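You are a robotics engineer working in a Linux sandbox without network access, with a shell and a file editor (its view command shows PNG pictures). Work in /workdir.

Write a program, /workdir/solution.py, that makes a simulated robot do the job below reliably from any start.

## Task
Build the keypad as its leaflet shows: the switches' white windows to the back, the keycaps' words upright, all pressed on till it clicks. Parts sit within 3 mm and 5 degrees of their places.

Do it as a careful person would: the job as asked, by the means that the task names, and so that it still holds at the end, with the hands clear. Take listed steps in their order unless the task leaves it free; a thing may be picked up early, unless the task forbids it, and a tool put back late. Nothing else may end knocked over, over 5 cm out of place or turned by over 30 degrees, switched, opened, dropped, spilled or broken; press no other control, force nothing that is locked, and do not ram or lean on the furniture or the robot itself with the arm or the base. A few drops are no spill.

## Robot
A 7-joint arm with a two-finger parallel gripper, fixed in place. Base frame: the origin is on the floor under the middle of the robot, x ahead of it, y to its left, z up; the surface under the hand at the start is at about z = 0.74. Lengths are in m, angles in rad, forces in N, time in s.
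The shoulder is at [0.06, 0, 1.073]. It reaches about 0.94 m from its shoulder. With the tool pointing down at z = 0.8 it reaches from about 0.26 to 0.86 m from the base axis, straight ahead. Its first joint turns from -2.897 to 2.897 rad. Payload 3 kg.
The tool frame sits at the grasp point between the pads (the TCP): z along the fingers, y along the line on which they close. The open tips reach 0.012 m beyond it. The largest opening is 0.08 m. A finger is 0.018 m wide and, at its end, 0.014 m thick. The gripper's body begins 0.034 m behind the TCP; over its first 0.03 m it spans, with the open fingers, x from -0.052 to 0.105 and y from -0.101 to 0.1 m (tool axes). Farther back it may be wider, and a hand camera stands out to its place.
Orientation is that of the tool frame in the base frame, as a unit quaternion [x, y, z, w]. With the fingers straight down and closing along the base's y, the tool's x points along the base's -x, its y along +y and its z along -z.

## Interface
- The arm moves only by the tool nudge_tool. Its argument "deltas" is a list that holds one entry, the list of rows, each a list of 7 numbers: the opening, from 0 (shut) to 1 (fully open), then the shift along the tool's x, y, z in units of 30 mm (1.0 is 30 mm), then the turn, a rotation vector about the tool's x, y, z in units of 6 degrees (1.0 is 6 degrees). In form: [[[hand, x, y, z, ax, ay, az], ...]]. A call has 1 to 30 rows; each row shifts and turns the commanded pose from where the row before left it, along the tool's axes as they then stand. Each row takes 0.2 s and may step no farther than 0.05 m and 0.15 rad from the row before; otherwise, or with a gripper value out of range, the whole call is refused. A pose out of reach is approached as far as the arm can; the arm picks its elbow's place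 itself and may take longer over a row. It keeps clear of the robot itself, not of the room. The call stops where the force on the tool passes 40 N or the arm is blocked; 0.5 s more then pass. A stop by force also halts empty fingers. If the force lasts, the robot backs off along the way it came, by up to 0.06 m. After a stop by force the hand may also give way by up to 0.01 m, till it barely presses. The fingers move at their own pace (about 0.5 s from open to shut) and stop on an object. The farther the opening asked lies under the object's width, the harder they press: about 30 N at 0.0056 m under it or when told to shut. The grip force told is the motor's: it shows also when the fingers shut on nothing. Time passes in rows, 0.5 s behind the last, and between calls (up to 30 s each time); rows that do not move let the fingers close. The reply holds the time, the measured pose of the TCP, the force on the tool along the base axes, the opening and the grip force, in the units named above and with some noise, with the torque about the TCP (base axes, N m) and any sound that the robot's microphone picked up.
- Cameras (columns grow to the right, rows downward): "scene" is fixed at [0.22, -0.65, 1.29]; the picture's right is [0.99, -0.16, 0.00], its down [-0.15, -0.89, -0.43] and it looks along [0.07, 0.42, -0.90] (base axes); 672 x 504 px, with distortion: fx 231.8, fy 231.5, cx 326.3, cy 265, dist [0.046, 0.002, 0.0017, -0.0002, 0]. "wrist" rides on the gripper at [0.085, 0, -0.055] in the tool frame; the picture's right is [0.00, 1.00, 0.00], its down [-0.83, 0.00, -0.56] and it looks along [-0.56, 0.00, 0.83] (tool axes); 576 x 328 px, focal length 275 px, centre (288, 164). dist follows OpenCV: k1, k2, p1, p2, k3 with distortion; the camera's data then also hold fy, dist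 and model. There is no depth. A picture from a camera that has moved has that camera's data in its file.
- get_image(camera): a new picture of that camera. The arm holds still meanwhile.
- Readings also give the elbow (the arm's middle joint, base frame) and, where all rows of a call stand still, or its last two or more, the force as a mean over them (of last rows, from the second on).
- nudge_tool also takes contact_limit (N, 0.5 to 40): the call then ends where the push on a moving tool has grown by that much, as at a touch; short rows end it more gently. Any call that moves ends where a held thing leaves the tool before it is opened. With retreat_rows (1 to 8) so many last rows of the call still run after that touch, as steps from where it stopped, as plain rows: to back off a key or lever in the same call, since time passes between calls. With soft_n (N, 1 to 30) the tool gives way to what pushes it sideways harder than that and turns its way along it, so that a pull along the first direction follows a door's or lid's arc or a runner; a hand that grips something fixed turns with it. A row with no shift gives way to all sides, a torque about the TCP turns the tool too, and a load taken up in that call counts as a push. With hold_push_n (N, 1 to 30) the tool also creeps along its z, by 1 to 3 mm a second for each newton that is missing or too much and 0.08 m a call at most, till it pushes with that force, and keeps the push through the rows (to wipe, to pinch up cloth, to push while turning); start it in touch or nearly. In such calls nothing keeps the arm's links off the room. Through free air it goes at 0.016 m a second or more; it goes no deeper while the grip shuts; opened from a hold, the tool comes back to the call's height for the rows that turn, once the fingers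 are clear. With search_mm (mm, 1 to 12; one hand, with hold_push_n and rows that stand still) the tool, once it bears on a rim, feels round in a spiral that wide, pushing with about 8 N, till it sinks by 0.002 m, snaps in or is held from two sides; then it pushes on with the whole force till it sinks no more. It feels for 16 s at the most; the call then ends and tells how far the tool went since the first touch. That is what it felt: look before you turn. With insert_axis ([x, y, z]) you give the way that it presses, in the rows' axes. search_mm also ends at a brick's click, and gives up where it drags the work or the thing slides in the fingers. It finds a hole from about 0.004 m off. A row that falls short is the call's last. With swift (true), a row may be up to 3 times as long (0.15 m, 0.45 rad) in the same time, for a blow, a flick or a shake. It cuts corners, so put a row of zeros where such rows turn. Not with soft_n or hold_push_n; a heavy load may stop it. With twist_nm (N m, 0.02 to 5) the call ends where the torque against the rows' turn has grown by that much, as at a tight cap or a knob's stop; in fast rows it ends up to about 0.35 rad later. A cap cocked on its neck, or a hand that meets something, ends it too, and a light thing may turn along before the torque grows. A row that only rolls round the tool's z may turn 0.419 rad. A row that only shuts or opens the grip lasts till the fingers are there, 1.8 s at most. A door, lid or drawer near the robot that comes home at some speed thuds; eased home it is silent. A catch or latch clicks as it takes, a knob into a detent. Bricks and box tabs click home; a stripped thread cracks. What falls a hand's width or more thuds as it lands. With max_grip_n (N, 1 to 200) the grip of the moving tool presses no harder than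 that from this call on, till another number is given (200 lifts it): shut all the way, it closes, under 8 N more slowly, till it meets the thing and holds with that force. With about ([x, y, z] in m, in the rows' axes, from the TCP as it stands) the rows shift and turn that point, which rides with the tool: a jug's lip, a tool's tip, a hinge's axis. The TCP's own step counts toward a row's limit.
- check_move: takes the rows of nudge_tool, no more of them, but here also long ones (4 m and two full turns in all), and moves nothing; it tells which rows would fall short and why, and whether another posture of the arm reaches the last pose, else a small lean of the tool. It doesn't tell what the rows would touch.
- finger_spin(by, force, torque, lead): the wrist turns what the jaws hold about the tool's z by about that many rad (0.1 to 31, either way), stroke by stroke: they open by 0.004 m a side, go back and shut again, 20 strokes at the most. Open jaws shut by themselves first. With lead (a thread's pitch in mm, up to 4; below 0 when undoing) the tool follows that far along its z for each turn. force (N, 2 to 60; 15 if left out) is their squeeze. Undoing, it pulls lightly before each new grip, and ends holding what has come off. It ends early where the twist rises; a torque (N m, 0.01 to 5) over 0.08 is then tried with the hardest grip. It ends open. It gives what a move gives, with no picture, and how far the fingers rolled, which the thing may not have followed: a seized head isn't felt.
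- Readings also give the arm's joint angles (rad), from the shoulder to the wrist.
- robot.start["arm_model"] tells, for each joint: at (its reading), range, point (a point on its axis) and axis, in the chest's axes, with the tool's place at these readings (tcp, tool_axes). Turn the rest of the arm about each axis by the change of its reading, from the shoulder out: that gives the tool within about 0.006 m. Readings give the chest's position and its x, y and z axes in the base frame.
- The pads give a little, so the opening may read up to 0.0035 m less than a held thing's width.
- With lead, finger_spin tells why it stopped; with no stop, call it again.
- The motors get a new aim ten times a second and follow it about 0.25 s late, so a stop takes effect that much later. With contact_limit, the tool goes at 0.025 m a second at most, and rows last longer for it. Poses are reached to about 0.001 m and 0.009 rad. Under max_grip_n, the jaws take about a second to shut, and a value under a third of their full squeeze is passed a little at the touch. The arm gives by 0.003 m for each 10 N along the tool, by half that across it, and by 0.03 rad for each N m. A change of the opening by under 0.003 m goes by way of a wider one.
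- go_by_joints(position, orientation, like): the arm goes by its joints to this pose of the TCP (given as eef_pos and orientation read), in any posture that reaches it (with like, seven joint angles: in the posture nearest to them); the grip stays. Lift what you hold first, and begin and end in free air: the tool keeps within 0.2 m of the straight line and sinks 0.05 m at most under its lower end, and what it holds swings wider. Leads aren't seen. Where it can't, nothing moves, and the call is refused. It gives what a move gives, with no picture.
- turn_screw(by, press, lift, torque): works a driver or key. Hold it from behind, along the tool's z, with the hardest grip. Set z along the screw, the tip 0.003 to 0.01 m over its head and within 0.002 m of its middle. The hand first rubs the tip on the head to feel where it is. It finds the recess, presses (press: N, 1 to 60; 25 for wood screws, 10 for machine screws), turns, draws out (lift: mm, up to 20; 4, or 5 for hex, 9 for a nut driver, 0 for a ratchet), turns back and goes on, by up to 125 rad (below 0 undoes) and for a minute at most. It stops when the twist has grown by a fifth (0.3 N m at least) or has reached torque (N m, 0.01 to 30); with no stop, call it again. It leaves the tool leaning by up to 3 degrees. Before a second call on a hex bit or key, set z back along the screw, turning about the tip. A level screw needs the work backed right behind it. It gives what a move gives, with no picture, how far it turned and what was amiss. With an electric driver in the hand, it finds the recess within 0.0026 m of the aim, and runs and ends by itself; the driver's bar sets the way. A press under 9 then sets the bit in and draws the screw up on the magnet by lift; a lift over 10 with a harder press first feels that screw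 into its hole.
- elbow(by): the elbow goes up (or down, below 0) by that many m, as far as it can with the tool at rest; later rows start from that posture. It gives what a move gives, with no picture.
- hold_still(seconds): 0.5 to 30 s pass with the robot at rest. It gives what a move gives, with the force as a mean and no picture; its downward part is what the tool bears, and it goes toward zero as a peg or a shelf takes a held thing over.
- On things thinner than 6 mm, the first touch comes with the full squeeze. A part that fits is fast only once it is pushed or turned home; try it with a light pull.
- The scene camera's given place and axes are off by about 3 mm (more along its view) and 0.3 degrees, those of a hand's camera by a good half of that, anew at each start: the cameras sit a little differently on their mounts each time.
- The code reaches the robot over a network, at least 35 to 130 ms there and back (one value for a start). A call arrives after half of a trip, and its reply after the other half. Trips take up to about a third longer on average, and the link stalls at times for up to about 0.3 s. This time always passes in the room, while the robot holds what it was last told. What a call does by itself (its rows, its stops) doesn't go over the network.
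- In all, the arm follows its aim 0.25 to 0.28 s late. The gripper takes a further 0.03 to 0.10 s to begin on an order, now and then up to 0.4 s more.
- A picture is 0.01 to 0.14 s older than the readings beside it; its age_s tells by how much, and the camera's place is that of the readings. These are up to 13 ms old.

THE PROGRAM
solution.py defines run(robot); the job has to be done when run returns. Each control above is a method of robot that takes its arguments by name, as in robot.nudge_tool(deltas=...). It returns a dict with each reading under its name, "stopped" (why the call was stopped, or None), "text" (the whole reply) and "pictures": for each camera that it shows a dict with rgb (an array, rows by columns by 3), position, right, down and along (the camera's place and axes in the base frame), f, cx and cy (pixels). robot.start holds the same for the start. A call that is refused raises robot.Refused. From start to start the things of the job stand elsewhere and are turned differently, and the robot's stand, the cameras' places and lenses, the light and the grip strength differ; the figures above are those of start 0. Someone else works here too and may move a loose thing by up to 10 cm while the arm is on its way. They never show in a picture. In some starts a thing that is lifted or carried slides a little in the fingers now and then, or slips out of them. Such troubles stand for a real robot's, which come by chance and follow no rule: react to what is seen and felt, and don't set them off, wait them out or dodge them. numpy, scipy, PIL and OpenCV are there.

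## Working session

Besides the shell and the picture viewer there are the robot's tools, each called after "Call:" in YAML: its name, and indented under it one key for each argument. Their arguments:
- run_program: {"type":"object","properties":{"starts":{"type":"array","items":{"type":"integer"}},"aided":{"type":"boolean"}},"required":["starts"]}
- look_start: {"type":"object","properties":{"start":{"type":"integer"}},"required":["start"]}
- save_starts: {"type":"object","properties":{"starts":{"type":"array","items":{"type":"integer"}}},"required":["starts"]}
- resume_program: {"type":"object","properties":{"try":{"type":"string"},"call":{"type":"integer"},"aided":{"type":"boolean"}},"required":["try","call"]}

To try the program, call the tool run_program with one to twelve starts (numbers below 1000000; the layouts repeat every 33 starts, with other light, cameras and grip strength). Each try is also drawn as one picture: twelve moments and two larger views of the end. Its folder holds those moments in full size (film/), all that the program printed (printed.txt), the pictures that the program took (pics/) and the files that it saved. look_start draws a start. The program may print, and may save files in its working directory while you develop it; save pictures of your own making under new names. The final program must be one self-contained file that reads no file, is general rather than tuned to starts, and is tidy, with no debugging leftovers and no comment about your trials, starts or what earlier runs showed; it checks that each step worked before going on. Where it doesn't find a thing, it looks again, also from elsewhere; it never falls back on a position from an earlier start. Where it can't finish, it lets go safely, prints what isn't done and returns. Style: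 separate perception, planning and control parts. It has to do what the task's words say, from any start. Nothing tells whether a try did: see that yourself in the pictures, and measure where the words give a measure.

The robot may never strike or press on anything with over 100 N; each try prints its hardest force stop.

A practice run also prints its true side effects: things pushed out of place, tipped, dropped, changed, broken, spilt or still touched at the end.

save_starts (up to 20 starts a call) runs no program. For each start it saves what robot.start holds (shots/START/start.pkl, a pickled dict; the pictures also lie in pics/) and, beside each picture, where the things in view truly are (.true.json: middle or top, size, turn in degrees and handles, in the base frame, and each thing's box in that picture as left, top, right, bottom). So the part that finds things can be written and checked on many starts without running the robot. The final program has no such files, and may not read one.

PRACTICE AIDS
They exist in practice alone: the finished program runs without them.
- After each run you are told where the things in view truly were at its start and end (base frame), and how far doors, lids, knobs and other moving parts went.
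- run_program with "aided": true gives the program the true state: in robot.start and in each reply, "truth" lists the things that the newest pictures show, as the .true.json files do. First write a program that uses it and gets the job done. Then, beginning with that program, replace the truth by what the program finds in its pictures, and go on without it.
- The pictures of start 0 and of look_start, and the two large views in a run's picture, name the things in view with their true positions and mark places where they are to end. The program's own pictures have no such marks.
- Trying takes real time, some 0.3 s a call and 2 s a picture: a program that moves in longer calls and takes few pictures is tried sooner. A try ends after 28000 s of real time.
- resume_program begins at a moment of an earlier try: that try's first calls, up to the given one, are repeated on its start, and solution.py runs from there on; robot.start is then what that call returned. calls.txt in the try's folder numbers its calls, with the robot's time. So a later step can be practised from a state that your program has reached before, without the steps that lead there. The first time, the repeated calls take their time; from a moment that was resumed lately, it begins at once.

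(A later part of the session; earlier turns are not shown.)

Call:
run_program:
  starts: [85,100,90,92,94,95,101,102,103,104,105,106]

```text
start 85: the program ran to its end; ended at 2005 s after 976 calls; force stops 0; side effects: none; picture: runs/065_start85/film.png
truly, at the start (base frame, m): keypad board middle [0.699, 0.142, 0.765], turned -50.0 degrees; switch plate middle [0.759, 0.096, 0.754], turned -90.0 degrees; key switch middle [0.417, 0.228, 0.749], turned 7.0 degrees; red keycap middle [0.489, 0.03, 0.745], turned 58.0 degrees; key switch middle [0.392, 0.126, 0.749], turned -148.0 degrees; green keycap middle [0.813, -0.054, 0.745], turned 166.0 degrees; key switch middle [0.478, 0.282, 0.748], turned -68.0 degrees; yellow keycap middle [0.547, -0.162, 0.751], turned -180.0 degrees; key switch middle [0.65, 0.377, 0.749], turned 71.0 degrees; blue keycap middle [0.772, -0.061, 0.745], turned 106.0 degrees; key switch middle [0.443, 0.104, 0.749], turned -82.0 degrees; white keycap middle [0.875, -0.05, 0.745], turned -96.0 degrees; key switch middle [0.48, 0.143, 0.749], turned 126.0 degrees; purple keycap middle [0.594, -0.012, 0.745], turned -1.0 degrees; key switch middle [0.481, 0.331, 0.749], turned -67.0 degrees; orange keycap middle [0.743, -0.014, 0.745], turned -110.0 degrees
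truly, at the end (base frame, m): keypad board middle [0.559, 0.095, 0.769], turned -90.0 degrees; switch plate middle [0.559, 0.095, 0.764], turned -90.0 degrees; red keycap middle [0.543, 0.149, 0.779], turned -90.0 degrees; green keycap middle [0.543, 0.127, 0.779], turned -90.0 degrees; yellow keycap middle [0.543, 0.105, 0.779], turned -90.0 degrees; blue keycap middle [0.543, 0.083, 0.779], turned -90.0 degrees; white keycap middle [0.575, 0.138, 0.779], turned -90.0 degrees; purple keycap middle [0.575, 0.116, 0.779], turned -90.0 degrees; orange keycap middle [0.575, 0.094, 0.779], turned -89.0 degrees; knurled knob middle [0.543, 0.049, 0.779], turned -33.0 degrees; knurled knob middle [0.575, 0.049, 0.779], turned -89.0 degrees; keypad base middle [0.559, 0.095, 0.756], turned -90.0 degrees; plate rest middle [0.696, 0.091, 0.747], turned -90.0 degrees; switch rack middle [0.635, 0.28, 0.746], turned -90.0 degrees; keycap board middle [0.61, -0.105, 0.743], turned -90.0 degrees; keypad leaflet middle [0.905, 0.199, 0.873], turned -89.0 degrees
The keypad is built.

start 100: the program ran to its end; ended at 1606 s after 850 calls; force stops 0; side effects: none; picture: runs/065_start100/film.png
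truly, at the start (base frame, m): keypad board middle [0.365, -0.584, 0.764], turned -135.0 degrees; switch plate middle [0.428, -0.646, 0.754], turned -135.0 degrees; key switch middle [0.151, -0.459, 0.749], turned -43.0 degrees; red keycap middle [0.083, -0.682, 0.751], turned 36.0 degrees; key switch middle [0.213, -0.586, 0.749], turned 56.0 degrees; green keycap middle [0.302, -0.357, 0.745], turned 96.0 degrees; key switch middle [0.529, -0.501, 0.755], turned 160.0 degrees; yellow keycap middle [0.014, -0.585, 0.745], turned -165.0 degrees; key switch middle [0.195, -0.404, 0.749], turned 105.0 degrees; blue keycap middle [0.326, -0.764, 0.745], turned 178.0 degrees; key switch middle [0.227, -0.365, 0.749], turned 52.0 degrees; white keycap middle [0.286, -0.74, 0.745], turned 122.0 degrees; key switch middle [0.387, -0.201, 0.749], turned -57.0 degrees; purple keycap middle [0.266, -0.393, 0.745], turned -42.0 degrees; key switch middle [0.546, -0.536, 0.749], turned -89.0 degrees; orange keycap middle [0.148, -0.662, 0.751], turned 148.0 degrees
truly, at the end (base frame, m): keypad board middle [0.29, -0.507, 0.769], turned -136.0 degrees; switch plate middle [0.289, -0.508, 0.764], turned -136.0 degrees; red keycap middle [0.317, -0.459, 0.779], turned -137.0 degrees; green keycap middle [0.301, -0.474, 0.781], turned -137.0 degrees; yellow keycap middle [0.286, -0.489, 0.779], turned -136.0 degrees; blue keycap middle [0.27, -0.504, 0.779], turned -137.0 degrees; white keycap middle [0.332, -0.489, 0.779], turned -137.0 degrees; purple keycap middle [0.316, -0.505, 0.779], turned -137.0 degrees; orange keycap middle [0.3, -0.52, 0.779], turned -136.0 degrees; knurled knob middle [0.246, -0.528, 0.779], turned -46.0 degrees; knurled knob middle [0.268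, -0.551, 0.779], turned 148.0 degrees; keypad base middle [0.289, -0.508, 0.756], turned -136.0 degrees; plate rest middle [0.396, -0.615, 0.747], turned -135.0 degrees; switch rack middle [0.459, -0.425, 0.746], turned -135.0 degrees; keycap board middle [0.18, -0.682, 0.743], turned -135.0 degrees; keypad leaflet middle [0.536, -0.752, 0.873], turned -136.0 degrees
Trouble: the fingers do not hold the blue keycap as they should.
Trouble: the yellow keycap does not show in its seat.
The keypad is built.

start 90: the program ran to its end; ended at 2540 s after 933 calls; force stops 0; side effects: none; picture: runs/065_start90/film.png
truly, at the start (base frame, m): keypad board middle [0.387, -0.602, 0.765], turned 125.0 degrees; switch plate middle [0.399, -0.681, 0.755], turned -134.0 degrees; key switch middle [0.372, -0.519, 0.748], turned 28.0 degrees; red keycap middle [0.039, -0.568, 0.745], turned 1.0 degrees; key switch middle [0.316, -0.399, 0.748], turned -45.0 degrees; green keycap middle [0.237, -0.832, 0.745], turned 174.0 degrees; key switch middle [0.504, -0.336, 0.749], turned 166.0 degrees; yellow keycap middle [0.259, -0.714, 0.749], turned -175.0 degrees; key switch middle [0.309, -0.351, 0.749], turned 90.0 degrees; blue keycap middle [0.148, -0.689, 0.751], turned -86.0 degrees; key switch middle [0.242, -0.39, 0.749], turned -55.0 degrees; white keycap middle [0.077, -0.62, 0.745], turned 136.0 degrees; key switch middle [0.598, -0.536, 0.749], turned -135.0 degrees; purple keycap middle [0.206, -0.473, 0.745], turned -2.0 degrees; key switch middle [0.245, -0.441, 0.749], turned 63.0 degrees; orange keycap middle [0.521, -0.602, 0.745], turned -47.0 degrees
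truly, at the end (base frame, m): keypad board middle [0.258, -0.26, 0.752], turned -136.0 degrees; switch plate middle [0.336, -0.235, 0.744], turned -35.0 degrees; key switch middle [0.372, -0.519, 0.748], turned 28.0 degrees; red keycap middle [0.038, -0.569, 0.745], turned -3.0 degrees; key switch middle [0.316, -0.399, 0.748], turned -45.0 degrees; green keycap middle [0.237, -0.832, 0.745], turned 174.0 degrees; key switch middle [0.504, -0.336, 0.749], turned 166.0 degrees; yellow keycap middle [0.259, -0.714, 0.749], turned -175.0 degrees; key switch middle [0.31, -0.356, 0.749], turned 80.0 degrees; blue keycap middle [0.148, -0.689, 0.751], turned -86.0 degrees; key switch middle [0.242, -0.39, 0.749], turned -55.0 degrees; white keycap middle [0.077, -0.62, 0.745], turned 136.0 degrees; key switch middle [0.598, -0.536, 0.749], turned -135.0 degrees; purple keycap middle [0.21, -0.476, 0.745], turned -5.0 degrees; key switch middle [0.245, -0.441, 0.749], turned 63.0 degrees; orange keycap middle [0.521, -0.602, 0.745], turned -47.0 degrees
Trouble: the fingers do not hold the board as they should.
Trouble: there is no free place for the board.
Trouble: there is no free place for the board.
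Trouble: there is no free place for the board.
Trouble: there is no free place for the board.
Trouble: there is no free place for the board.
Trouble: there is no free place for the board.
Trouble: the arm was stopped on its way.
Trouble: there is no free place for the board.
Trouble: there is no free place for the board.
Not done: board, plate, switch for the red key, switch for the white key, switch for the green key, switch for the purple key, switch for the yellow key, switch for the orange key, switch for the blue key, orange keycap, purple keycap, white keycap, blue keycap, yellow keycap, green keycap, red keycap, front knob, back knob

start 92: the program ran to its end; ended at 2794 s after 1168 calls; force stops 0; side effects: none; picture: runs/065_start92/film.png
truly, at the start (base frame, m): keypad board middle [0.572, 0.472, 0.764], turned 151.0 degrees; switch plate middle [0.681, 0.463, 0.754], turned -45.0 degrees; key switch middle [0.366, 0.568, 0.749], turned 34.0 degrees; red keycap middle [0.698, 0.289, 0.751], turned -48.0 degrees; key switch middle [0.428, 0.61, 0.749], turned 172.0 degrees; green keycap middle [0.527, 0.221, 0.745], turned -43.0 degrees; key switch middle [0.302, 0.505, 0.749], turned 144.0 degrees; yellow keycap middle [0.466, 0.167, 0.745], turned -168.0 degrees; key switch middle [0.437, 0.256, 0.749], turned 131.0 degrees; blue keycap middle [0.51, 0.265, 0.745], turned 52.0 degrees; key switch middle [0.505, 0.553, 0.755], turned 130.0 degrees; white keycap middle [0.683, 0.092, 0.745], turned -16.0 degrees; key switch middle [0.506, 0.185, 0.749], turned 101.0 degrees; purple keycap middle [0.825, 0.303, 0.745], turned 114.0 degrees; key switch middle [0.656, 0.222, 0.755], turned -58.0 degrees; orange keycap middle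 [0.564, 0.202, 0.745], turned -59.0 degrees
truly, at the end (base frame, m): keypad board middle [0.541, 0.323, 0.769], turned -46.0 degrees; switch plate middle [0.62, 0.302, 0.767], turned 32.0 degrees; key switch middle [0.584, 0.26, 0.781], turned 33.0 degrees; red keycap middle [0.698, 0.289, 0.751], turned -48.0 degrees; green keycap middle [0.527, 0.221, 0.745], turned -43.0 degrees; key switch middle [0.602, 0.271, 0.775], turned 32.0 degrees; yellow keycap middle [0.624, 0.281, 0.78], turned 33.0 degrees; blue keycap middle [0.642, 0.293, 0.774], turned 32.0 degrees; white keycap middle [0.583, 0.291, 0.797], turned 32.0 degrees; key switch middle [0.597, 0.304, 0.781], turned 33.0 degrees; purple keycap middle [0.601, 0.303, 0.791], turned 33.0 degrees; key switch middle [0.579, 0.292, 0.786], turned 32.0 degrees; orange keycap middle [0.619, 0.314, 0.785], turned 33.0 degrees; knurled knob middle [0.793, 0.356, 0.748], turned -44.0 degrees; knurled knob middle [0.634, 0.074, 0.748], turned 140.0 degrees; keypad base middle [0.541, 0.323, 0.756], turned -46.0 degrees
Trouble: the fingers met something beside the board.
Trouble: the fingers do not hold the switch as they should.
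Trouble: the fingers do not hold the switch as they should.
Trouble: the arm was stopped on its way.
Trouble: the yellow keycap does not show in its seat.
Trouble: the fingers met something beside the yellow keycap.
Trouble: the fingers met something beside the yellow keycap.
Trouble: the fingers met something beside the yellow keycap.
Trouble: the fingers met something beside the yellow keycap.
Trouble: the fingers met something beside the yellow keycap.
Trouble: the fingers met something beside the yellow keycap.
Trouble: the fingers met something beside the yellow keycap.
Trouble: the fingers met something beside the yellow keycap.
Trouble: the fingers met something beside the yellow keycap.
Not done: yellow keycap, green keycap, red keycap, front knob, back knob

start 94: the program ran to its end; ended at 4052 s after 1424 calls; force stops 0; side effects: none; picture: runs/065_start94/film.png
truly, at the start (base frame, m): keypad board middle [0.696, -0.056, 0.764], turned -146.0 degrees; switch plate middle [0.752, -0.13, 0.754], turned -79.0 degrees; key switch middle [0.4, -0.18, 0.749], turned -177.0 degrees; red keycap middle [0.757, -0.36, 0.745], turned 180.0 degrees; key switch middle [0.468, -0.275, 0.749], turned -45.0 degrees; green keycap middle [0.405, -0.334, 0.745], turned 151.0 degrees; key switch middle [0.778, 0.07, 0.755], turned -104.0 degrees; yellow keycap middle [0.465, -0.157, 0.745], turned -19.0 degrees; key switch middle [0.691, 0.14, 0.749], turned 56.0 degrees; blue keycap middle [0.774, -0.286, 0.745], turned 7.0 degrees; key switch middle [0.385, -0.081, 0.749], turned -131.0 degrees; white keycap middle [0.468, -0.328, 0.745], turned -5.0 degrees; key switch middle [0.476, -0.046, 0.749], turned 153.0 degrees; purple keycap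 middle [0.66, -0.33, 0.751], turned 170.0 degrees; key switch middle [0.642, 0.178, 0.749], turned -94.0 degrees; orange keycap middle [0.735, -0.285, 0.745], turned 89.0 degrees
truly, at the end (base frame, m): keypad board middle [0.569, -0.15, 0.769], turned -94.0 degrees; switch plate middle [0.561, 0.136, 0.747], turned -90.0 degrees; red keycap middle [0.545, 0.19, 0.761], turned -90.0 degrees; key switch middle [0.577, 0.179, 0.75], turned -90.0 degrees; green keycap middle [0.545, 0.168, 0.761], turned -90.0 degrees; yellow keycap middle [0.545, 0.146, 0.761], turned -90.0 degrees; blue keycap middle [0.545, 0.124, 0.762], turned -90.0 degrees; key switch middle [0.577, 0.157, 0.751], turned -90.0 degrees; white keycap middle [0.561, 0.16, 0.757], turned -4.0 degrees; key switch middle [0.577, 0.135, 0.751], turned -90.0 degrees; purple keycap middle [0.635, -0.158, 0.754], turned 156.0 degrees; key switch middle [0.545, 0.19, 0.749], turned -90.0 degrees; orange keycap middle [0.577, 0.135, 0.762], turned -90.0 degrees; knurled knob middle [0.56, -0.299, 0.754], turned -30.0 degrees; knurled knob middle [0.617, -0.299, 0.754], turned -34.0 degrees; switch rack middle [0.69, 0.031, 0.746], turned -89.0 degrees
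Trouble: the arm was stopped on its way.
Trouble: the arm was stopped on its way.
Trouble: the green keycap does not show in its seat.
Trouble: the green keycap does not come to lie right.
Trouble: the red keycap does not show in its seat.
Trouble: the keypad is no longer where it was.
Trouble: the keypad is no longer where it was.
Trouble: the keypad is no longer where it was.
Trouble: the keypad is no longer where it was.
Trouble: the keypad is no longer where it was.
Trouble: the keypad is no longer where it was.
Trouble: the keypad is no longer where it was.
Trouble: the keypad is no longer where it was.
Trouble: the keypad is no longer where it was.
Not done: red keycap, front knob, back knob

start 95: the program ran to its end; ended at 2057 s after 1024 calls; force stops 0; side effects: none; picture: runs/065_start95/film.png
truly, at the start (base frame, m): keypad board middle [0.586, 0.076, 0.751], turned -6.0 degrees; switch plate middle [0.769, -0.213, 0.754], turned -91.0 degrees; key switch middle [0.476, -0.348, 0.749], turned -38.0 degrees; red keycap middle [0.486, -0.154, 0.745], turned -80.0 degrees; key switch middle [0.675, 0.015, 0.754], turned 0.0 degrees; green keycap middle [0.657, -0.346, 0.751], turned 130.0 degrees; key switch middle [0.55, -0.03, 0.754], turned -101.0 degrees; yellow keycap middle [0.714, -0.379, 0.749], turned 37.0 degrees; key switch middle [0.431, -0.17, 0.749], turned 19.0 degrees; blue keycap middle [0.388, -0.365, 0.745], turned 160.0 degrees; key switch middle [0.653, -0.092, 0.749], turned -77.0 degrees; white keycap middle [0.515, -0.334, 0.745], turned 44.0 degrees; key switch middle [0.63, -0.005, 0.755], turned 64.0 degrees; purple keycap middle [0.539, -0.418, 0.75], turned 154.0 degrees; key switch middle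 [0.742, -0.052, 0.755], turned -109.0 degrees; orange keycap middle [0.43, -0.249, 0.745], turned 44.0 degrees
truly, at the end (base frame, m): keypad board middle [0.56, -0.204, 0.769], turned -91.0 degrees; switch plate middle [0.56, -0.204, 0.764], turned -91.0 degrees; red keycap middle [0.545, -0.15, 0.779], turned -91.0 degrees; green keycap middle [0.545, -0.172, 0.779], turned -93.0 degrees; yellow keycap middle [0.544, -0.194, 0.779], turned -91.0 degrees; blue keycap middle [0.544, -0.216, 0.779], turned -91.0 degrees; white keycap middle [0.562, -0.158, 0.779], turned -108.0 degrees; purple keycap middle [0.577, -0.184, 0.779], turned -91.0 degrees; key switch middle [0.572, -0.161, 0.774], turned -108.0 degrees; orange keycap middle [0.576, -0.206, 0.779], turned -91.0 degrees; knurled knob middle [0.576, -0.25, 0.779], turned -145.0 degrees; knurled knob middle [0.544, -0.25, 0.779], turned 161.0 degrees; keypad base middle [0.561, -0.205, 0.756], turned -91.0 degrees; plate rest middle [0.708, -0.208, 0.747], turned -91.0 degrees; switch rack middle [0.634, -0.02, 0.746], turned -90.0 degrees; keycap board middle [0.627, -0.397, 0.743], turned -86.0 degrees
Trouble: the fingers met something beside the switch.
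Trouble: the fingers met something beside the switch.
Trouble: not seen in place: white keycap.
Trouble: not seen in place: white keycap.
Not done: the last check

start 101: the program ran to its end; ended at 1529 s after 798 calls; force stops 0; side effects: none; picture: runs/065_start101/film.png
truly, at the start (base frame, m): keypad board middle [0.362, -0.667, 0.765], turned 79.0 degrees; switch plate middle [0.428, -0.646, 0.754], turned -135.0 degrees; key switch middle [0.381, -0.287, 0.749], turned 44.0 degrees; red keycap middle [0.31, -0.813, 0.745], turned 129.0 degrees; key switch middle [0.525, -0.286, 0.749], turned 86.0 degrees; green keycap middle [0.194, -0.468, 0.745], turned 93.0 degrees; key switch middle [0.53, -0.496, 0.755], turned 66.0 degrees; yellow keycap middle [0.126, -0.558, 0.745], turned 44.0 degrees; key switch middle [0.257, -0.266, 0.749], turned 146.0 degrees; blue keycap middle [0.227, -0.759, 0.749], turned 44.0 degrees; key switch middle [0.336, -0.368, 0.749], turned -112.0 degrees; white keycap middle [0.148, -0.513, 0.745], turned -62.0 degrees; key switch middle [0.507, -0.569, 0.749], turned 49.0 degrees; purple keycap middle [0.271, -0.79, 0.745], turned -54.0 degrees; key switch middle [0.621, -0.402, 0.749], turned 58.0 degrees; orange keycap middle [0.245, -0.695, 0.751], turned -160.0 degrees
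truly, at the end (base frame, m): keypad board middle [0.286, -0.504, 0.769], turned -135.0 degrees; switch plate middle [0.286, -0.504, 0.764], turned -135.0 degrees; red keycap middle [0.313, -0.454, 0.779], turned -135.0 degrees; green keycap middle [0.298, -0.47, 0.779], turned -135.0 degrees; yellow keycap middle [0.282, -0.485, 0.779], turned -135.0 degrees; blue keycap middle [0.267, -0.501, 0.779], turned -135.0 degrees; white keycap middle [0.328, -0.485, 0.779], turned -135.0 degrees; purple keycap middle [0.313, -0.5, 0.779], turned -135.0 degrees; orange keycap middle [0.297, -0.516, 0.779], turned -134.0 degrees; knurled knob middle [0.265, -0.548, 0.779], turned 56.0 degrees; knurled knob middle [0.242, -0.525, 0.779], turned -97.0 degrees; keypad base middle [0.286, -0.504, 0.756], turned -135.0 degrees; plate rest middle [0.387, -0.6, 0.747], turned -135.0 degrees; switch rack middle [0.47, -0.428, 0.746], turned -135.0 degrees; keycap board middle [0.18, -0.682, 0.743], turned -135.0 degrees; keypad leaflet middle [0.565, -0.721, 0.873], turned -134.0 degrees
The keypad is built.

start 102: the program ran to its end; ended at 1543 s after 827 calls; force stops 0; side effects: none; picture: runs/065_start102/film.png
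truly, at the start (base frame, m): keypad board middle [0.694, -0.142, 0.756], turned -2.0 degrees; switch plate middle [0.764, -0.054, 0.759], turned -90.0 degrees; key switch middle [0.523, 0.152, 0.755], turned 107.0 degrees; red keycap middle [0.795, -0.215, 0.745], turned 119.0 degrees; key switch middle [0.437, -0.033, 0.749], turned -176.0 degrees; green keycap middle [0.743, -0.223, 0.745], turned -174.0 degrees; key switch middle [0.766, 0.065, 0.749], turned -104.0 degrees; yellow keycap middle [0.599, -0.208, 0.751], turned -132.0 degrees; key switch middle [0.784, 0.114, 0.749], turned 128.0 degrees; blue keycap middle [0.791, -0.302, 0.745], turned -34.0 degrees; key switch middle [0.464, 0.227, 0.749], turned 44.0 degrees; white keycap middle [0.421, -0.1, 0.745], turned -72.0 degrees; key switch middle [0.521, 0.237, 0.749], turned 7.0 degrees; purple keycap middle [0.746, -0.3, 0.745], turned -75.0 degrees; key switch middle [0.6, 0.081, 0.755], turned 134.0 degrees; orange keycap middle [0.483, -0.078, 0.745], turned -73.0 degrees
truly, at the end (base frame, m): keypad board middle [0.559, -0.055, 0.769], turned -89.0 degrees; switch plate middle [0.559, -0.055, 0.764], turned -89.0 degrees; red keycap middle [0.542, -0.001, 0.779], turned -90.0 degrees; green keycap middle [0.543, -0.023, 0.779], turned -90.0 degrees; yellow keycap middle [0.543, -0.045, 0.779], turned -90.0 degrees; blue keycap middle [0.543, -0.067, 0.779], turned -89.0 degrees; white keycap middle [0.574, -0.011, 0.779], turned -90.0 degrees; purple keycap middle [0.575, -0.033, 0.779], turned -89.0 degrees; orange keycap middle [0.575, -0.055, 0.779], turned -89.0 degrees; knurled knob middle [0.575, -0.101, 0.779], turned -103.0 degrees; knurled knob middle [0.543, -0.101, 0.779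], turned 60.0 degrees; keypad base middle [0.559, -0.055, 0.756], turned -89.0 degrees; plate rest middle [0.72, -0.055, 0.747], turned -90.0 degrees; switch rack middle [0.626, 0.123, 0.746], turned -92.0 degrees; keycap board middle [0.61, -0.255, 0.743], turned -90.0 degrees; keypad leaflet middle [0.924, -0.055, 0.873], turned -90.0 degrees
The keypad is built.

start 103: the program ran to its end; ended at 1950 s after 964 calls; force stops 0; side effects: none; picture: runs/065_start103/film.png
truly, at the start (base frame, m): keypad board middle [0.32, 0.394, 0.751], turned 111.0 degrees; switch plate middle [0.698, 0.466, 0.754], turned -45.0 degrees; key switch middle [0.465, 0.437, 0.755], turned 77.0 degrees; red keycap middle [0.788, 0.214, 0.751], turned 135.0 degrees; key switch middle [0.375, 0.56, 0.749], turned 52.0 degrees; green keycap middle [0.863, 0.315, 0.745], turned -166.0 degrees; key switch middle [0.513, 0.247, 0.749], turned -148.0 degrees; yellow keycap middle [0.815, 0.284, 0.745], turned 68.0 degrees; key switch middle [0.31, 0.584, 0.749], turned 61.0 degrees; blue keycap middle [0.591, 0.196, 0.75], turned 65.0 degrees; key switch middle [0.514, 0.437, 0.749], turned 127.0 degrees; white keycap middle [0.809, 0.351, 0.745], turned 133.0 degrees; key switch middle [0.463, 0.635, 0.748], turned -123.0 degrees; purple keycap middle [0.761, 0.314, 0.745], turned 113.0 degrees; key switch middle [0.422, 0.305, 0.749], turned -79.0 degrees; orange keycap middle [0.567, 0.046, 0.745], turned -111.0 degrees
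truly, at the end (base frame, m): keypad board middle [0.539, 0.319, 0.769], turned -46.0 degrees; switch plate middle [0.539, 0.32, 0.764], turned -46.0 degrees; red keycap middle [0.49, 0.347, 0.779], turned -46.0 degrees; green keycap middle [0.506, 0.331, 0.779], turned -46.0 degrees; yellow keycap middle [0.521, 0.316, 0.779], turned -46.0 degrees; blue keycap middle [0.536, 0.3, 0.779], turned -46.0 degrees; white keycap middle [0.521, 0.362, 0.779], turned -46.0 degrees; purple keycap middle [0.536, 0.346, 0.779], turned -46.0 degrees; orange keycap middle [0.552, 0.33, 0.779], turned -46.0 degrees; knurled knob middle [0.56, 0.275, 0.779], turned 105.0 degrees; knurled knob middle [0.583, 0.297, 0.779], turned 177.0 degrees; keypad base middle [0.539, 0.32, 0.756], turned -46.0 degrees; plate rest middle [0.653, 0.424, 0.747], turned -45.0 degrees; switch rack middle [0.463, 0.506, 0.746], turned -45.0 degrees; keycap board middle [0.703, 0.206, 0.743], turned -40.0 degrees; keypad leaflet middle [0.798, 0.579, 0.873], turned -45.0 degrees
The keypad is built.

start 104: the program ran to its end; ended at 2779 s after 1245 calls; force stops 0; side effects: none; picture: runs/065_start104/film.png
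truly, at the start (base frame, m): keypad board middle [0.58, 0.617, 0.759], turned -42.0 degrees; switch plate middle [0.694, 0.489, 0.754], turned -43.0 degrees; key switch middle [0.505, 0.301, 0.749], turned -16.0 degrees; red keycap middle [0.836, 0.388, 0.745], turned -109.0 degrees; key switch middle [0.301, 0.514, 0.749], turned 72.0 degrees; green keycap middle [0.727, 0.209, 0.751], turned 3.0 degrees; key switch middle [0.452, 0.469, 0.755], turned -108.0 degrees; yellow keycap middle [0.565, 0.148, 0.745], turned 1.0 degrees; key switch middle [0.453, 0.277, 0.749], turned 176.0 degrees; blue keycap middle [0.595, 0.183, 0.745], turned 106.0 degrees; key switch middle [0.375, 0.576, 0.749], turned 173.0 degrees; white keycap middle [0.564, 0.255, 0.745], turned 97.0 degrees; key switch middle [0.417, 0.315, 0.749], turned -74.0 degrees; purple keycap middle [0.853, 0.336, 0.745], turned -110.0 degrees; key switch middle [0.593, 0.521, 0.748], turned -117.0 degrees; orange keycap middle [0.633, 0.241, 0.748], turned 143.0 degrees
truly, at the end (base frame, m): keypad board middle [0.581, 0.368, 0.769], turned -47.0 degrees; switch plate middle [0.582, 0.368, 0.764], turned -47.0 degrees; red keycap middle [0.533, 0.397, 0.779], turned -48.0 degrees; green keycap middle [0.548, 0.381, 0.779], turned -47.0 degrees; yellow keycap middle [0.563, 0.365, 0.779], turned -48.0 degrees; blue keycap middle [0.578, 0.348, 0.779], turned -47.0 degrees; key switch middle [0.564, 0.41, 0.768], turned -47.0 degrees; white keycap middle [0.576, 0.489, 0.749], turned 93.0 degrees; purple keycap middle [0.579, 0.394, 0.779], turned -48.0 degrees; orange keycap middle [0.594, 0.378, 0.779], turned -47.0 degrees; knurled knob middle [0.601, 0.323, 0.779], turned 119.0 degrees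; knurled knob middle [0.624, 0.345, 0.779], turned 177.0 degrees; keypad base middle [0.582, 0.368, 0.756], turned -47.0 degrees; plate rest middle [0.665, 0.455, 0.747], turned -43.0 degrees; switch rack middle [0.517, 0.55, 0.746], turned -42.0 degrees; keycap board middle [0.753, 0.251, 0.743], turned -45.0 degrees
Trouble: the arm was stopped on its way.
Trouble: the arm was stopped on its way.
Trouble: the yellow keycap is no longer as it was seen.
Trouble: the yellow keycap does not show in its seat.
Trouble: the green keycap does not show in its seat.
Trouble: the fingers met something beside the green keycap.
Trouble: not seen in place: white keycap.
Trouble: not seen in place: white keycap.
Not done: the last check

start 105: the program ran to its end; ended at 1910 s after 999 calls; force stops 0; side effects: none; picture: runs/065_start105/film.png
truly, at the start (base frame, m): keypad board middle [0.815, -0.105, 0.765], turned -10.0 degrees; switch plate middle [0.86, -0.097, 0.754], turned -88.0 degrees; key switch middle [0.464, -0.089, 0.749], turned 109.0 degrees; red keycap middle [0.84, -0.213, 0.745], turned 179.0 degrees; key switch middle [0.506, 0.08, 0.749], turned -163.0 degrees; green keycap middle [0.846, -0.271, 0.745], turned -48.0 degrees; key switch middle [0.68, 0.009, 0.749], turned 179.0 degrees; yellow keycap middle [0.769, -0.226, 0.75], turned 138.0 degrees; key switch middle [0.559, 0.015, 0.749], turned 26.0 degrees; blue keycap middle [0.476, -0.237, 0.745], turned -94.0 degrees; key switch middle [0.582, -0.065, 0.749], turned -71.0 degrees; white keycap middle [0.513, -0.351, 0.745], turned 77.0 degrees; purple keycap middle [0.683, -0.256, 0.751], turned -128.0 degrees; key switch middle [0.761, 0.107, 0.755], turned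 31.0 degrees; orange keycap middle [0.516, -0.128, 0.745], turned -79.0 degrees; knurled knob middle [0.768, -0.353, 0.754], turned 88.0 degrees
truly, at the end (base frame, m): keypad board middle [0.658, -0.105, 0.769], turned -90.0 degrees; switch plate middle [0.658, -0.104, 0.764], turned -90.0 degrees; red keycap middle [0.642, -0.051, 0.779], turned -89.0 degrees; green keycap middle [0.642, -0.072, 0.779], turned -89.0 degrees; yellow keycap middle [0.642, -0.094, 0.779], turned -93.0 degrees; blue keycap middle [0.642, -0.116, 0.779], turned -89.0 degrees; white keycap middle [0.674, -0.061, 0.779], turned -89.0 degrees; purple keycap middle [0.674, -0.083, 0.779], turned -89.0 degrees; orange keycap middle [0.674, -0.105, 0.779], turned -89.0 degrees; knurled knob middle [0.642, -0.151, 0.779], turned -39.0 degrees; knurled knob middle [0.674, -0.151, 0.779], turned 177.0 degrees; keypad base middle [0.658, -0.104, 0.756], turned -90.0 degrees; plate rest middle [0.797, -0.094, 0.747], turned -89.0 degrees; keycap board middle [0.71, -0.305, 0.743], turned -90.0 degrees; switch rack middle [0.76, 0.12, 0.746], turned -80.0 degrees; keypad leaflet middle [1.009, -0.083, 0.873], turned -90.0 degrees
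Trouble: the fingers do not hold the board as they should.
Trouble: the arm was stopped on its way.
Trouble: the arm was stopped on its way.
Trouble: the arm was stopped on its way.
The keypad is built.

start 106: the program ran to its end; ended at 3000 s after 1111 calls; force stops 0; side effects: none; picture: runs/065_start106/film.png
truly, at the start (base frame, m): keypad board middle [0.57, 0.464, 0.763], turned -51.0 degrees; switch plate middle [0.681, 0.463, 0.754], turned -45.0 degrees; key switch middle [0.65, 0.286, 0.748], turned 42.0 degrees; red keycap middle [0.793, 0.348, 0.745], turned 141.0 degrees; key switch middle [0.522, 0.632, 0.749], turned 34.0 degrees; green keycap middle [0.7, 0.194, 0.751], turned -107.0 degrees; key switch middle [0.489, 0.576, 0.755], turned 145.0 degrees; yellow keycap middle [0.545, 0.212, 0.745], turned -129.0 degrees; key switch middle [0.41, 0.655, 0.749], turned -95.0 degrees; blue keycap middle [0.766, 0.199, 0.751], turned 100.0 degrees; key switch middle [0.458, 0.22, 0.749], turned 98.0 degrees; white keycap middle [0.81, 0.296, 0.745], turned 83.0 degrees; key switch middle [0.465, 0.296, 0.749], turned 113.0 degrees; purple keycap middle [0.834, 0.25, 0.745], turned -81.0 degrees; key switch middle [0.356, 0.313, 0.749], turned 124.0 degrees; orange keycap middle [0.365, 0.267, 0.745], turned -174.0 degrees
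truly, at the end (base frame, m): keypad board middle [0.54, 0.321, 0.769], turned -49.0 degrees; switch plate middle [0.644, 0.301, 0.754], turned -130.0 degrees; key switch middle [0.668, 0.353, 0.755], turned -130.0 degrees; red keycap middle [0.793, 0.348, 0.745], turned 141.0 degrees; key switch middle [0.684, 0.324, 0.75], turned -131.0 degrees; green keycap middle [0.656, 0.335, 0.769], turned -131.0 degrees; yellow keycap middle [0.642, 0.319, 0.771], turned -131.0 degrees; key switch middle [0.654, 0.336, 0.758], turned -131.0 degrees; blue keycap middle [0.628, 0.302, 0.773], turned -130.0 degrees; white keycap middle [0.687, 0.323, 0.761], turned -131.0 degrees; purple keycap middle [0.673, 0.306, 0.764], turned -130.0 degrees; key switch middle [0.67, 0.307, 0.753], turned -131.0 degrees; orange keycap middle [0.659, 0.29, 0.766], turned -130.0 degrees; knurled knob middle [0.56, 0.057, 0.748], turned 26.0 degrees; knurled knob middle [0.704, 0.298, 0.754], turned -94.0 degrees; plate rest middle [0.651, 0.431, 0.747], turned -45.0 degrees
Trouble: the arm was stopped on its way.
Trouble: the green keycap does not show in its seat.
Trouble: no green keycap is to be seen.
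Trouble: the green keycap is no longer as it was seen.
Trouble: the green keycap is no longer as it was seen.
Trouble: the green keycap is no longer as it was seen.
Trouble: the green keycap is no longer as it was seen.
Trouble: the green keycap is no longer as it was seen.
Trouble: the green keycap is no longer as it was seen.
Trouble: the fingers do not hold the green keycap as they should.
Trouble: the fingers met something beside the green keycap.
Not done: green keycap, red keycap, front knob, back knob
```

```bash
cd /workdir; for s in 92 94 106; do echo "== $s"; awk '/STEP blue keycap/{f=1} f' runs/065_start$s/log.txt | grep -E "STEP|creep|HEARD|picked|MISHAP|leant|seated|SEARCH|PRESS|stopped|FORCE|fit regard" | cut -c1-330 | sed 's/ q \[.*//' | awk '{print} /MISHAP/{n++; if(n>=2) exit}' | tail -22; done
```

```text
== 92
[ 769 1486s p180]   creep -0.1,0.3,0.9(0,0,0.8) 0.3,0.5,-0.2(3,1,1.5) 0.3,0.3,-0.2(3,3,1.7) 0.1,0.3,-0.2(1,-1,5.0)
[ 771 1490s p180]    HEARD pop [0.5334, 0.2984, 0.7892]
[ 774 1494s p180]   leant 0.1,0.1,-0.2(0,-0,4.9)w18.1 -0.2,-0.6,2.6(0,0,-0.1)w18.3 -0.2,-0.6,2.6(-0,0,-0.1)w19.7 -0.1,-0.9,26.7(0,0,-0.1)w22.0 -0.0,-0.7,26.6(0,0,0.2)w22.0
[ 778 1500s p182]   seated blue keycap 1.4 ov 0.89 kp [539.1 320.4 752. ] yaw -45.7 tilt 0.0
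[ 780 1510s p182]    HEARD snap [0.5364, 0.3004, 0.7977]
[ 780 1510s p182]    stopped stopped in row 9: the force on the tool changed by as much as was asked; the commanded pose now lies on the ro [0.5364, 0.3004, 0.7977] [0.2, 0.9, -0.5]
[ 781 1511s p182]    stopped stopped in row 3: the force on the tool changed by as much as was asked; the commanded pose now lies on the ro [0.5363, 0.3004, 0.7973] [0.2, 0.2, -1.0]
[ 783 1515s p182]   PRESSED True
[ 787 1522s p184]   seated blue keycap 0.2 ov 0.87 kp [539.2 320.2 752. ] yaw -45.8 tilt 0.0
[ 787 1522s p184] STEP yellow keycap real 1399
[ 798 1555s p187]   picked w 17.3 off [ 0.41  0.   -0.2 ]
[ 801 1564s p188]   fit regard_held [188] score 0.82 moved [-0.23 -0.07  0.   -0.01 -0.02  0.01]
[ 814 1581s p188]    HEARD snap [0.5212, 0.3157, 0.7878]
[ 814 1581s p188]   creep -0.2,-0.9,3.9(-0,-0,0.2) 0.2,-0.2,2.1(0,1,0.3) 0.2,-0.2,2.1(0,1,0.4) 0.1,0.1,1.1(0,2,0.8) 0.1,-0.1,1.0(-0,2,1.4) 0.4,0.3,0.1(0,2,2.5)
[ 815 1582s p188]   creep 0.5,0.4,0.1(-0,-0,5.1)
[ 817 1587s p188]    HEARD pop [0.5179, 0.3126, 0.7887]
[ 820 1590s p188]   leant -0.0,-0.1,-0.0(-0,-1,5.6)w18.0 -0.2,-0.5,1.6(-2,-2,0.0)w18.1 -0.1,-0.3,1.6(-1,-0,-0.4)w21.0 0.1,-0.2,26.8(1,-0,-0.9)w21.0 0.0,-0.2,26.5(0,-0,-0.8)w21.0
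[ 826 1603s p191] MISHAP the yellow keycap does not show in its seat [0.5611, 0.3412, 0.8319] w 0.0801
[ 854 1706s p203] STEP yellow keycap real 1782
[ 903 1900s p226]    stopped stopped in row 6: the force on the tool changed by as much as was asked; the commanded pose now lies on the ro [0.6271, 0.2813, 0.7972] [-0.3, 0.1, 0.6]
[ 904 1901s p226]    stopped stopped in row 3: the force on the tool changed by as much as was asked; the commanded pose now lies on the ro [0.627, 0.2816, 0.7972] [0.1, 0.5, 1.2]
[ 904 1901s p226] MISHAP the fingers met something beside the yellow keycap [0.627, 0.2816, 0.7972] w 0.0251
== 94
[ 709 1403s p157]   creep 0.3,-0.1,-0.1(1,1,0.7) 0.3,-0.1,-0.3(1,-1,2.6) 0.4,0.3,-0.3(-0,-2,5.2)
[ 713 1410s p157]    HEARD pop [0.5381, -0.1221, 0.814]
[ 714 1411s p157]   leant 0.0,-0.0,0.0(0,-1,5.4)w17.5 0.0,-2.3,1.7(0,-3,-1.5)w17.9 0.0,-0.8,1.9(-1,-1,-2.6)w21.4 -0.1,-0.8,27.2(0,0,-0.4)w22.0 -0.1,-0.6,27.1(0,-0,0.3)w22.0
[ 721 1426s p160] MISHAP the green keycap does not show in its seat [0.5892, -0.1535, 0.8327] w 0.0799
[ 751 1596s p174] STEP green keycap real 1903
[ 755 1627s p175]    stopped stopped in row 9: the force on the tool changed by as much as was asked; the commanded pose now lies on the ro [0.5571, -0.1227, 0.7977] [0.1, 0.4, 0.1]
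[ 756 1628s p175]    stopped stopped in row 3: the force on the tool changed by as much as was asked; the commanded pose now lies on the ro [0.557, -0.1229, 0.7978] [-0.1, -0.2, 0.4]
[ 778 1692s p184]    stopped stopped in row 7: the force on the tool changed by as much as was asked; the commanded pose now lies on the ro [0.5563, -0.1225, 0.798] [-0.2, 1.0, -0.3]
[ 779 1694s p184]    stopped stopped in row 4: the force on the tool changed by as much as was asked; the commanded pose now lies on the ro [0.5563, -0.1226, 0.7978] [0.6, -0.1, 0.5]
[ 803 1757s p194]    stopped stopped in row 8: the force on the tool changed by as much as was asked; the commanded pose now lies on the ro [0.5562, -0.1224, 0.7977] [0.6, 0.2, -1.1]
[ 804 1759s p194]    stopped stopped in row 3: the force on the tool changed by as much as was asked; the commanded pose now lies on the ro [0.5561, -0.1225, 0.7977] [0.1, 0.5, 0.7]
[ 828 1824s p204]    stopped stopped in row 8: the force on the tool changed by as much as was asked; the commanded pose now lies on the ro [0.5569, -0.1225, 0.7977] [0.3, -0.5, 0.1]
[ 829 1825s p204]    stopped stopped in row 3: the force on the tool changed by as much as was asked; the commanded pose now lies on the ro [0.5561, -0.1233, 0.798] [-0.6, 0.9, 0.9]
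[ 851 1887s p213]    stopped stopped in row 7: the force on the tool changed by as much as was asked; the commanded pose now lies on the ro [0.5565, -0.1225, 0.7978] [-0.7, -0.1, -0.5]
[ 852 1888s p213]    stopped stopped in row 3: the force on the tool changed by as much as was asked; the commanded pose now lies on the ro [0.5571, -0.122, 0.798] [0.6, 0.1, 0.8]
[ 877 1957s p223]    stopped stopped in row 8: the force on the tool changed by as much as was asked; the commanded pose now lies on the ro [0.5562, -0.1222, 0.7979] [-0.1, 0.5, 0.3]
[ 878 1958s p223]    stopped stopped in row 3: the force on the tool changed by as much as was asked; the commanded pose now lies on the ro [0.5565, -0.1222, 0.7978] [-0.2, 0.2, 0.4]
[ 903 2027s p233]    stopped stopped in row 7: the force on the tool changed by as much as was asked; the commanded pose now lies on the ro [0.5572, -0.1231, 0.7979] [-0.9, -0.1, 1.1]
[ 904 2028s p233]    stopped stopped in row 4: the force on the tool changed by as much as was asked; the commanded pose now lies on the ro [0.5573, -0.1228, 0.7979] [0.5, -0.7, 0.1]
[ 926 2093s p242]    stopped stopped in row 8: the force on the tool changed by as much as was asked; the commanded pose now lies on the ro [0.5561, -0.1231, 0.7978] [-0.4, 0.6, 0.3]
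[ 927 2095s p242]    stopped stopped in row 3: the force on the tool changed by as much as was asked; the commanded pose now lies on the ro [0.5562, -0.1232, 0.7978] [-0.9, 0.2, 0.6]
[ 929 2099s p242] MISHAP the green keycap does not come to lie right [0.5508, -0.1042, 0.8214] w 0.0001
== 106
[ 635 1248s p142]   creep 0.8,-0.6,-0.3(1,-1,2.8) 0.8,-0.6,-0.3(1,-1,3.1) 0.9,-0.5,-0.4(0,-2,4.8)
[ 640 1256s p142]   leant -0.1,-0.0,-0.1(1,-2,4.8)w17.6 0.5,-1.5,3.1(-2,-3,1.3)w18.5 0.3,-0.8,2.7(-0,-0,0.4)w22.3 0.8,-1.2,27.5(-0,-0,0.5)w22.3 0.9,-1.2,27.4(0,-0,0.1)w22.3
[ 644 1262s p144]   seated blue keycap 0.3 ov 0.84 kp [539.4 321.1 752. ] yaw -46.3 tilt 0.0
[ 644 1262s p144] STEP yellow keycap real 1209
[ 657 1293s p147]   picked w 17.4 off [-0.38  0.    0.16]
[ 659 1297s p148]   fit regard_held [148] score 0.30 moved [-2.99  0.18  0.   -0.    0.   -0.  ]
[ 666 1308s p148]    HEARD snap [0.5215, 0.3162, 0.7902]
[ 666 1308s p148]   creep -0.3,0.3,3.1(-1,0,1.4) -0.5,0.4,2.2(-2,2,0.7)
[ 668 1310s p148]   creep -0.6,0.5,2.1(-2,2,2.3) -0.6,0.5,1.9(-3,1,4.3)
[ 673 1318s p148]   leant -0.0,-0.1,-0.2(-2,1,4.4)w17.6 -0.3,-0.4,2.2(1,1,1.1)w17.6 -0.4,-0.7,1.9(-0,0,0.1)w19.1 -0.1,-0.7,27.8(1,-0,0.3)w21.1 -0.1,-0.6,27.6(0,-0,0.2)w21.1
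[ 677 1324s p150]   seated yellow keycap 0.8 ov 0.94 kp [539.2 321.  752. ] yaw -46.3 tilt 0.0
[ 677 1324s p150] STEP green keycap real 1301
[ 688 1352s p153]   picked w 17.2 off [ 0.03  0.   -0.48]
[ 690 1356s p154]   fit regard_held [154] score 0.64 moved [-0.53 -0.04 -0.   -0.01 -0.02 -0.  ]
[ 698 1368s p154]   creep -0.0,0.0,3.2(0,-0,0.3) -0.2,0.1,2.4(-0,0,0.0) -0.2,0.2,1.4(-0,0,-0.2) -0.4,0.1,0.4(-1,1,0.5)
[ 699 1369s p154]    HEARD snap [0.5057, 0.3326, 0.7872]
[ 702 1373s p154]   creep -0.6,0.3,-0.2(0,-0,1.7) -0.7,0.4,-0.6(-2,2,1.6) -0.7,0.5,-0.6(-1,-0,2.8) -0.7,0.5,-0.7(-1,-1,5.2)
[ 704 1377s p154]    HEARD pop [0.5029, 0.3298, 0.7879]
[ 707 1381s p154]   leant -0.0,-0.1,0.1(-1,-1,5.3)w17.9 0.2,-0.0,1.9(0,2,-0.0)w18.3 0.1,-0.6,2.0(-0,1,-0.4)w22.6 -0.3,-0.7,27.2(0,-1,-0.8)w22.2 -0.0,-0.5,27.1(0,0,-0.3)w22.2
[ 713 1393s p157] MISHAP the green keycap does not show in its seat [0.5615, 0.3417, 0.832] w 0.0799
[ 737 1475s p168] STEP green keycap real 1620
[ 828 1755s p213] MISHAP no green keycap is to be seen [0.3008, 0.6642, 0.8176] w 0.0799
```

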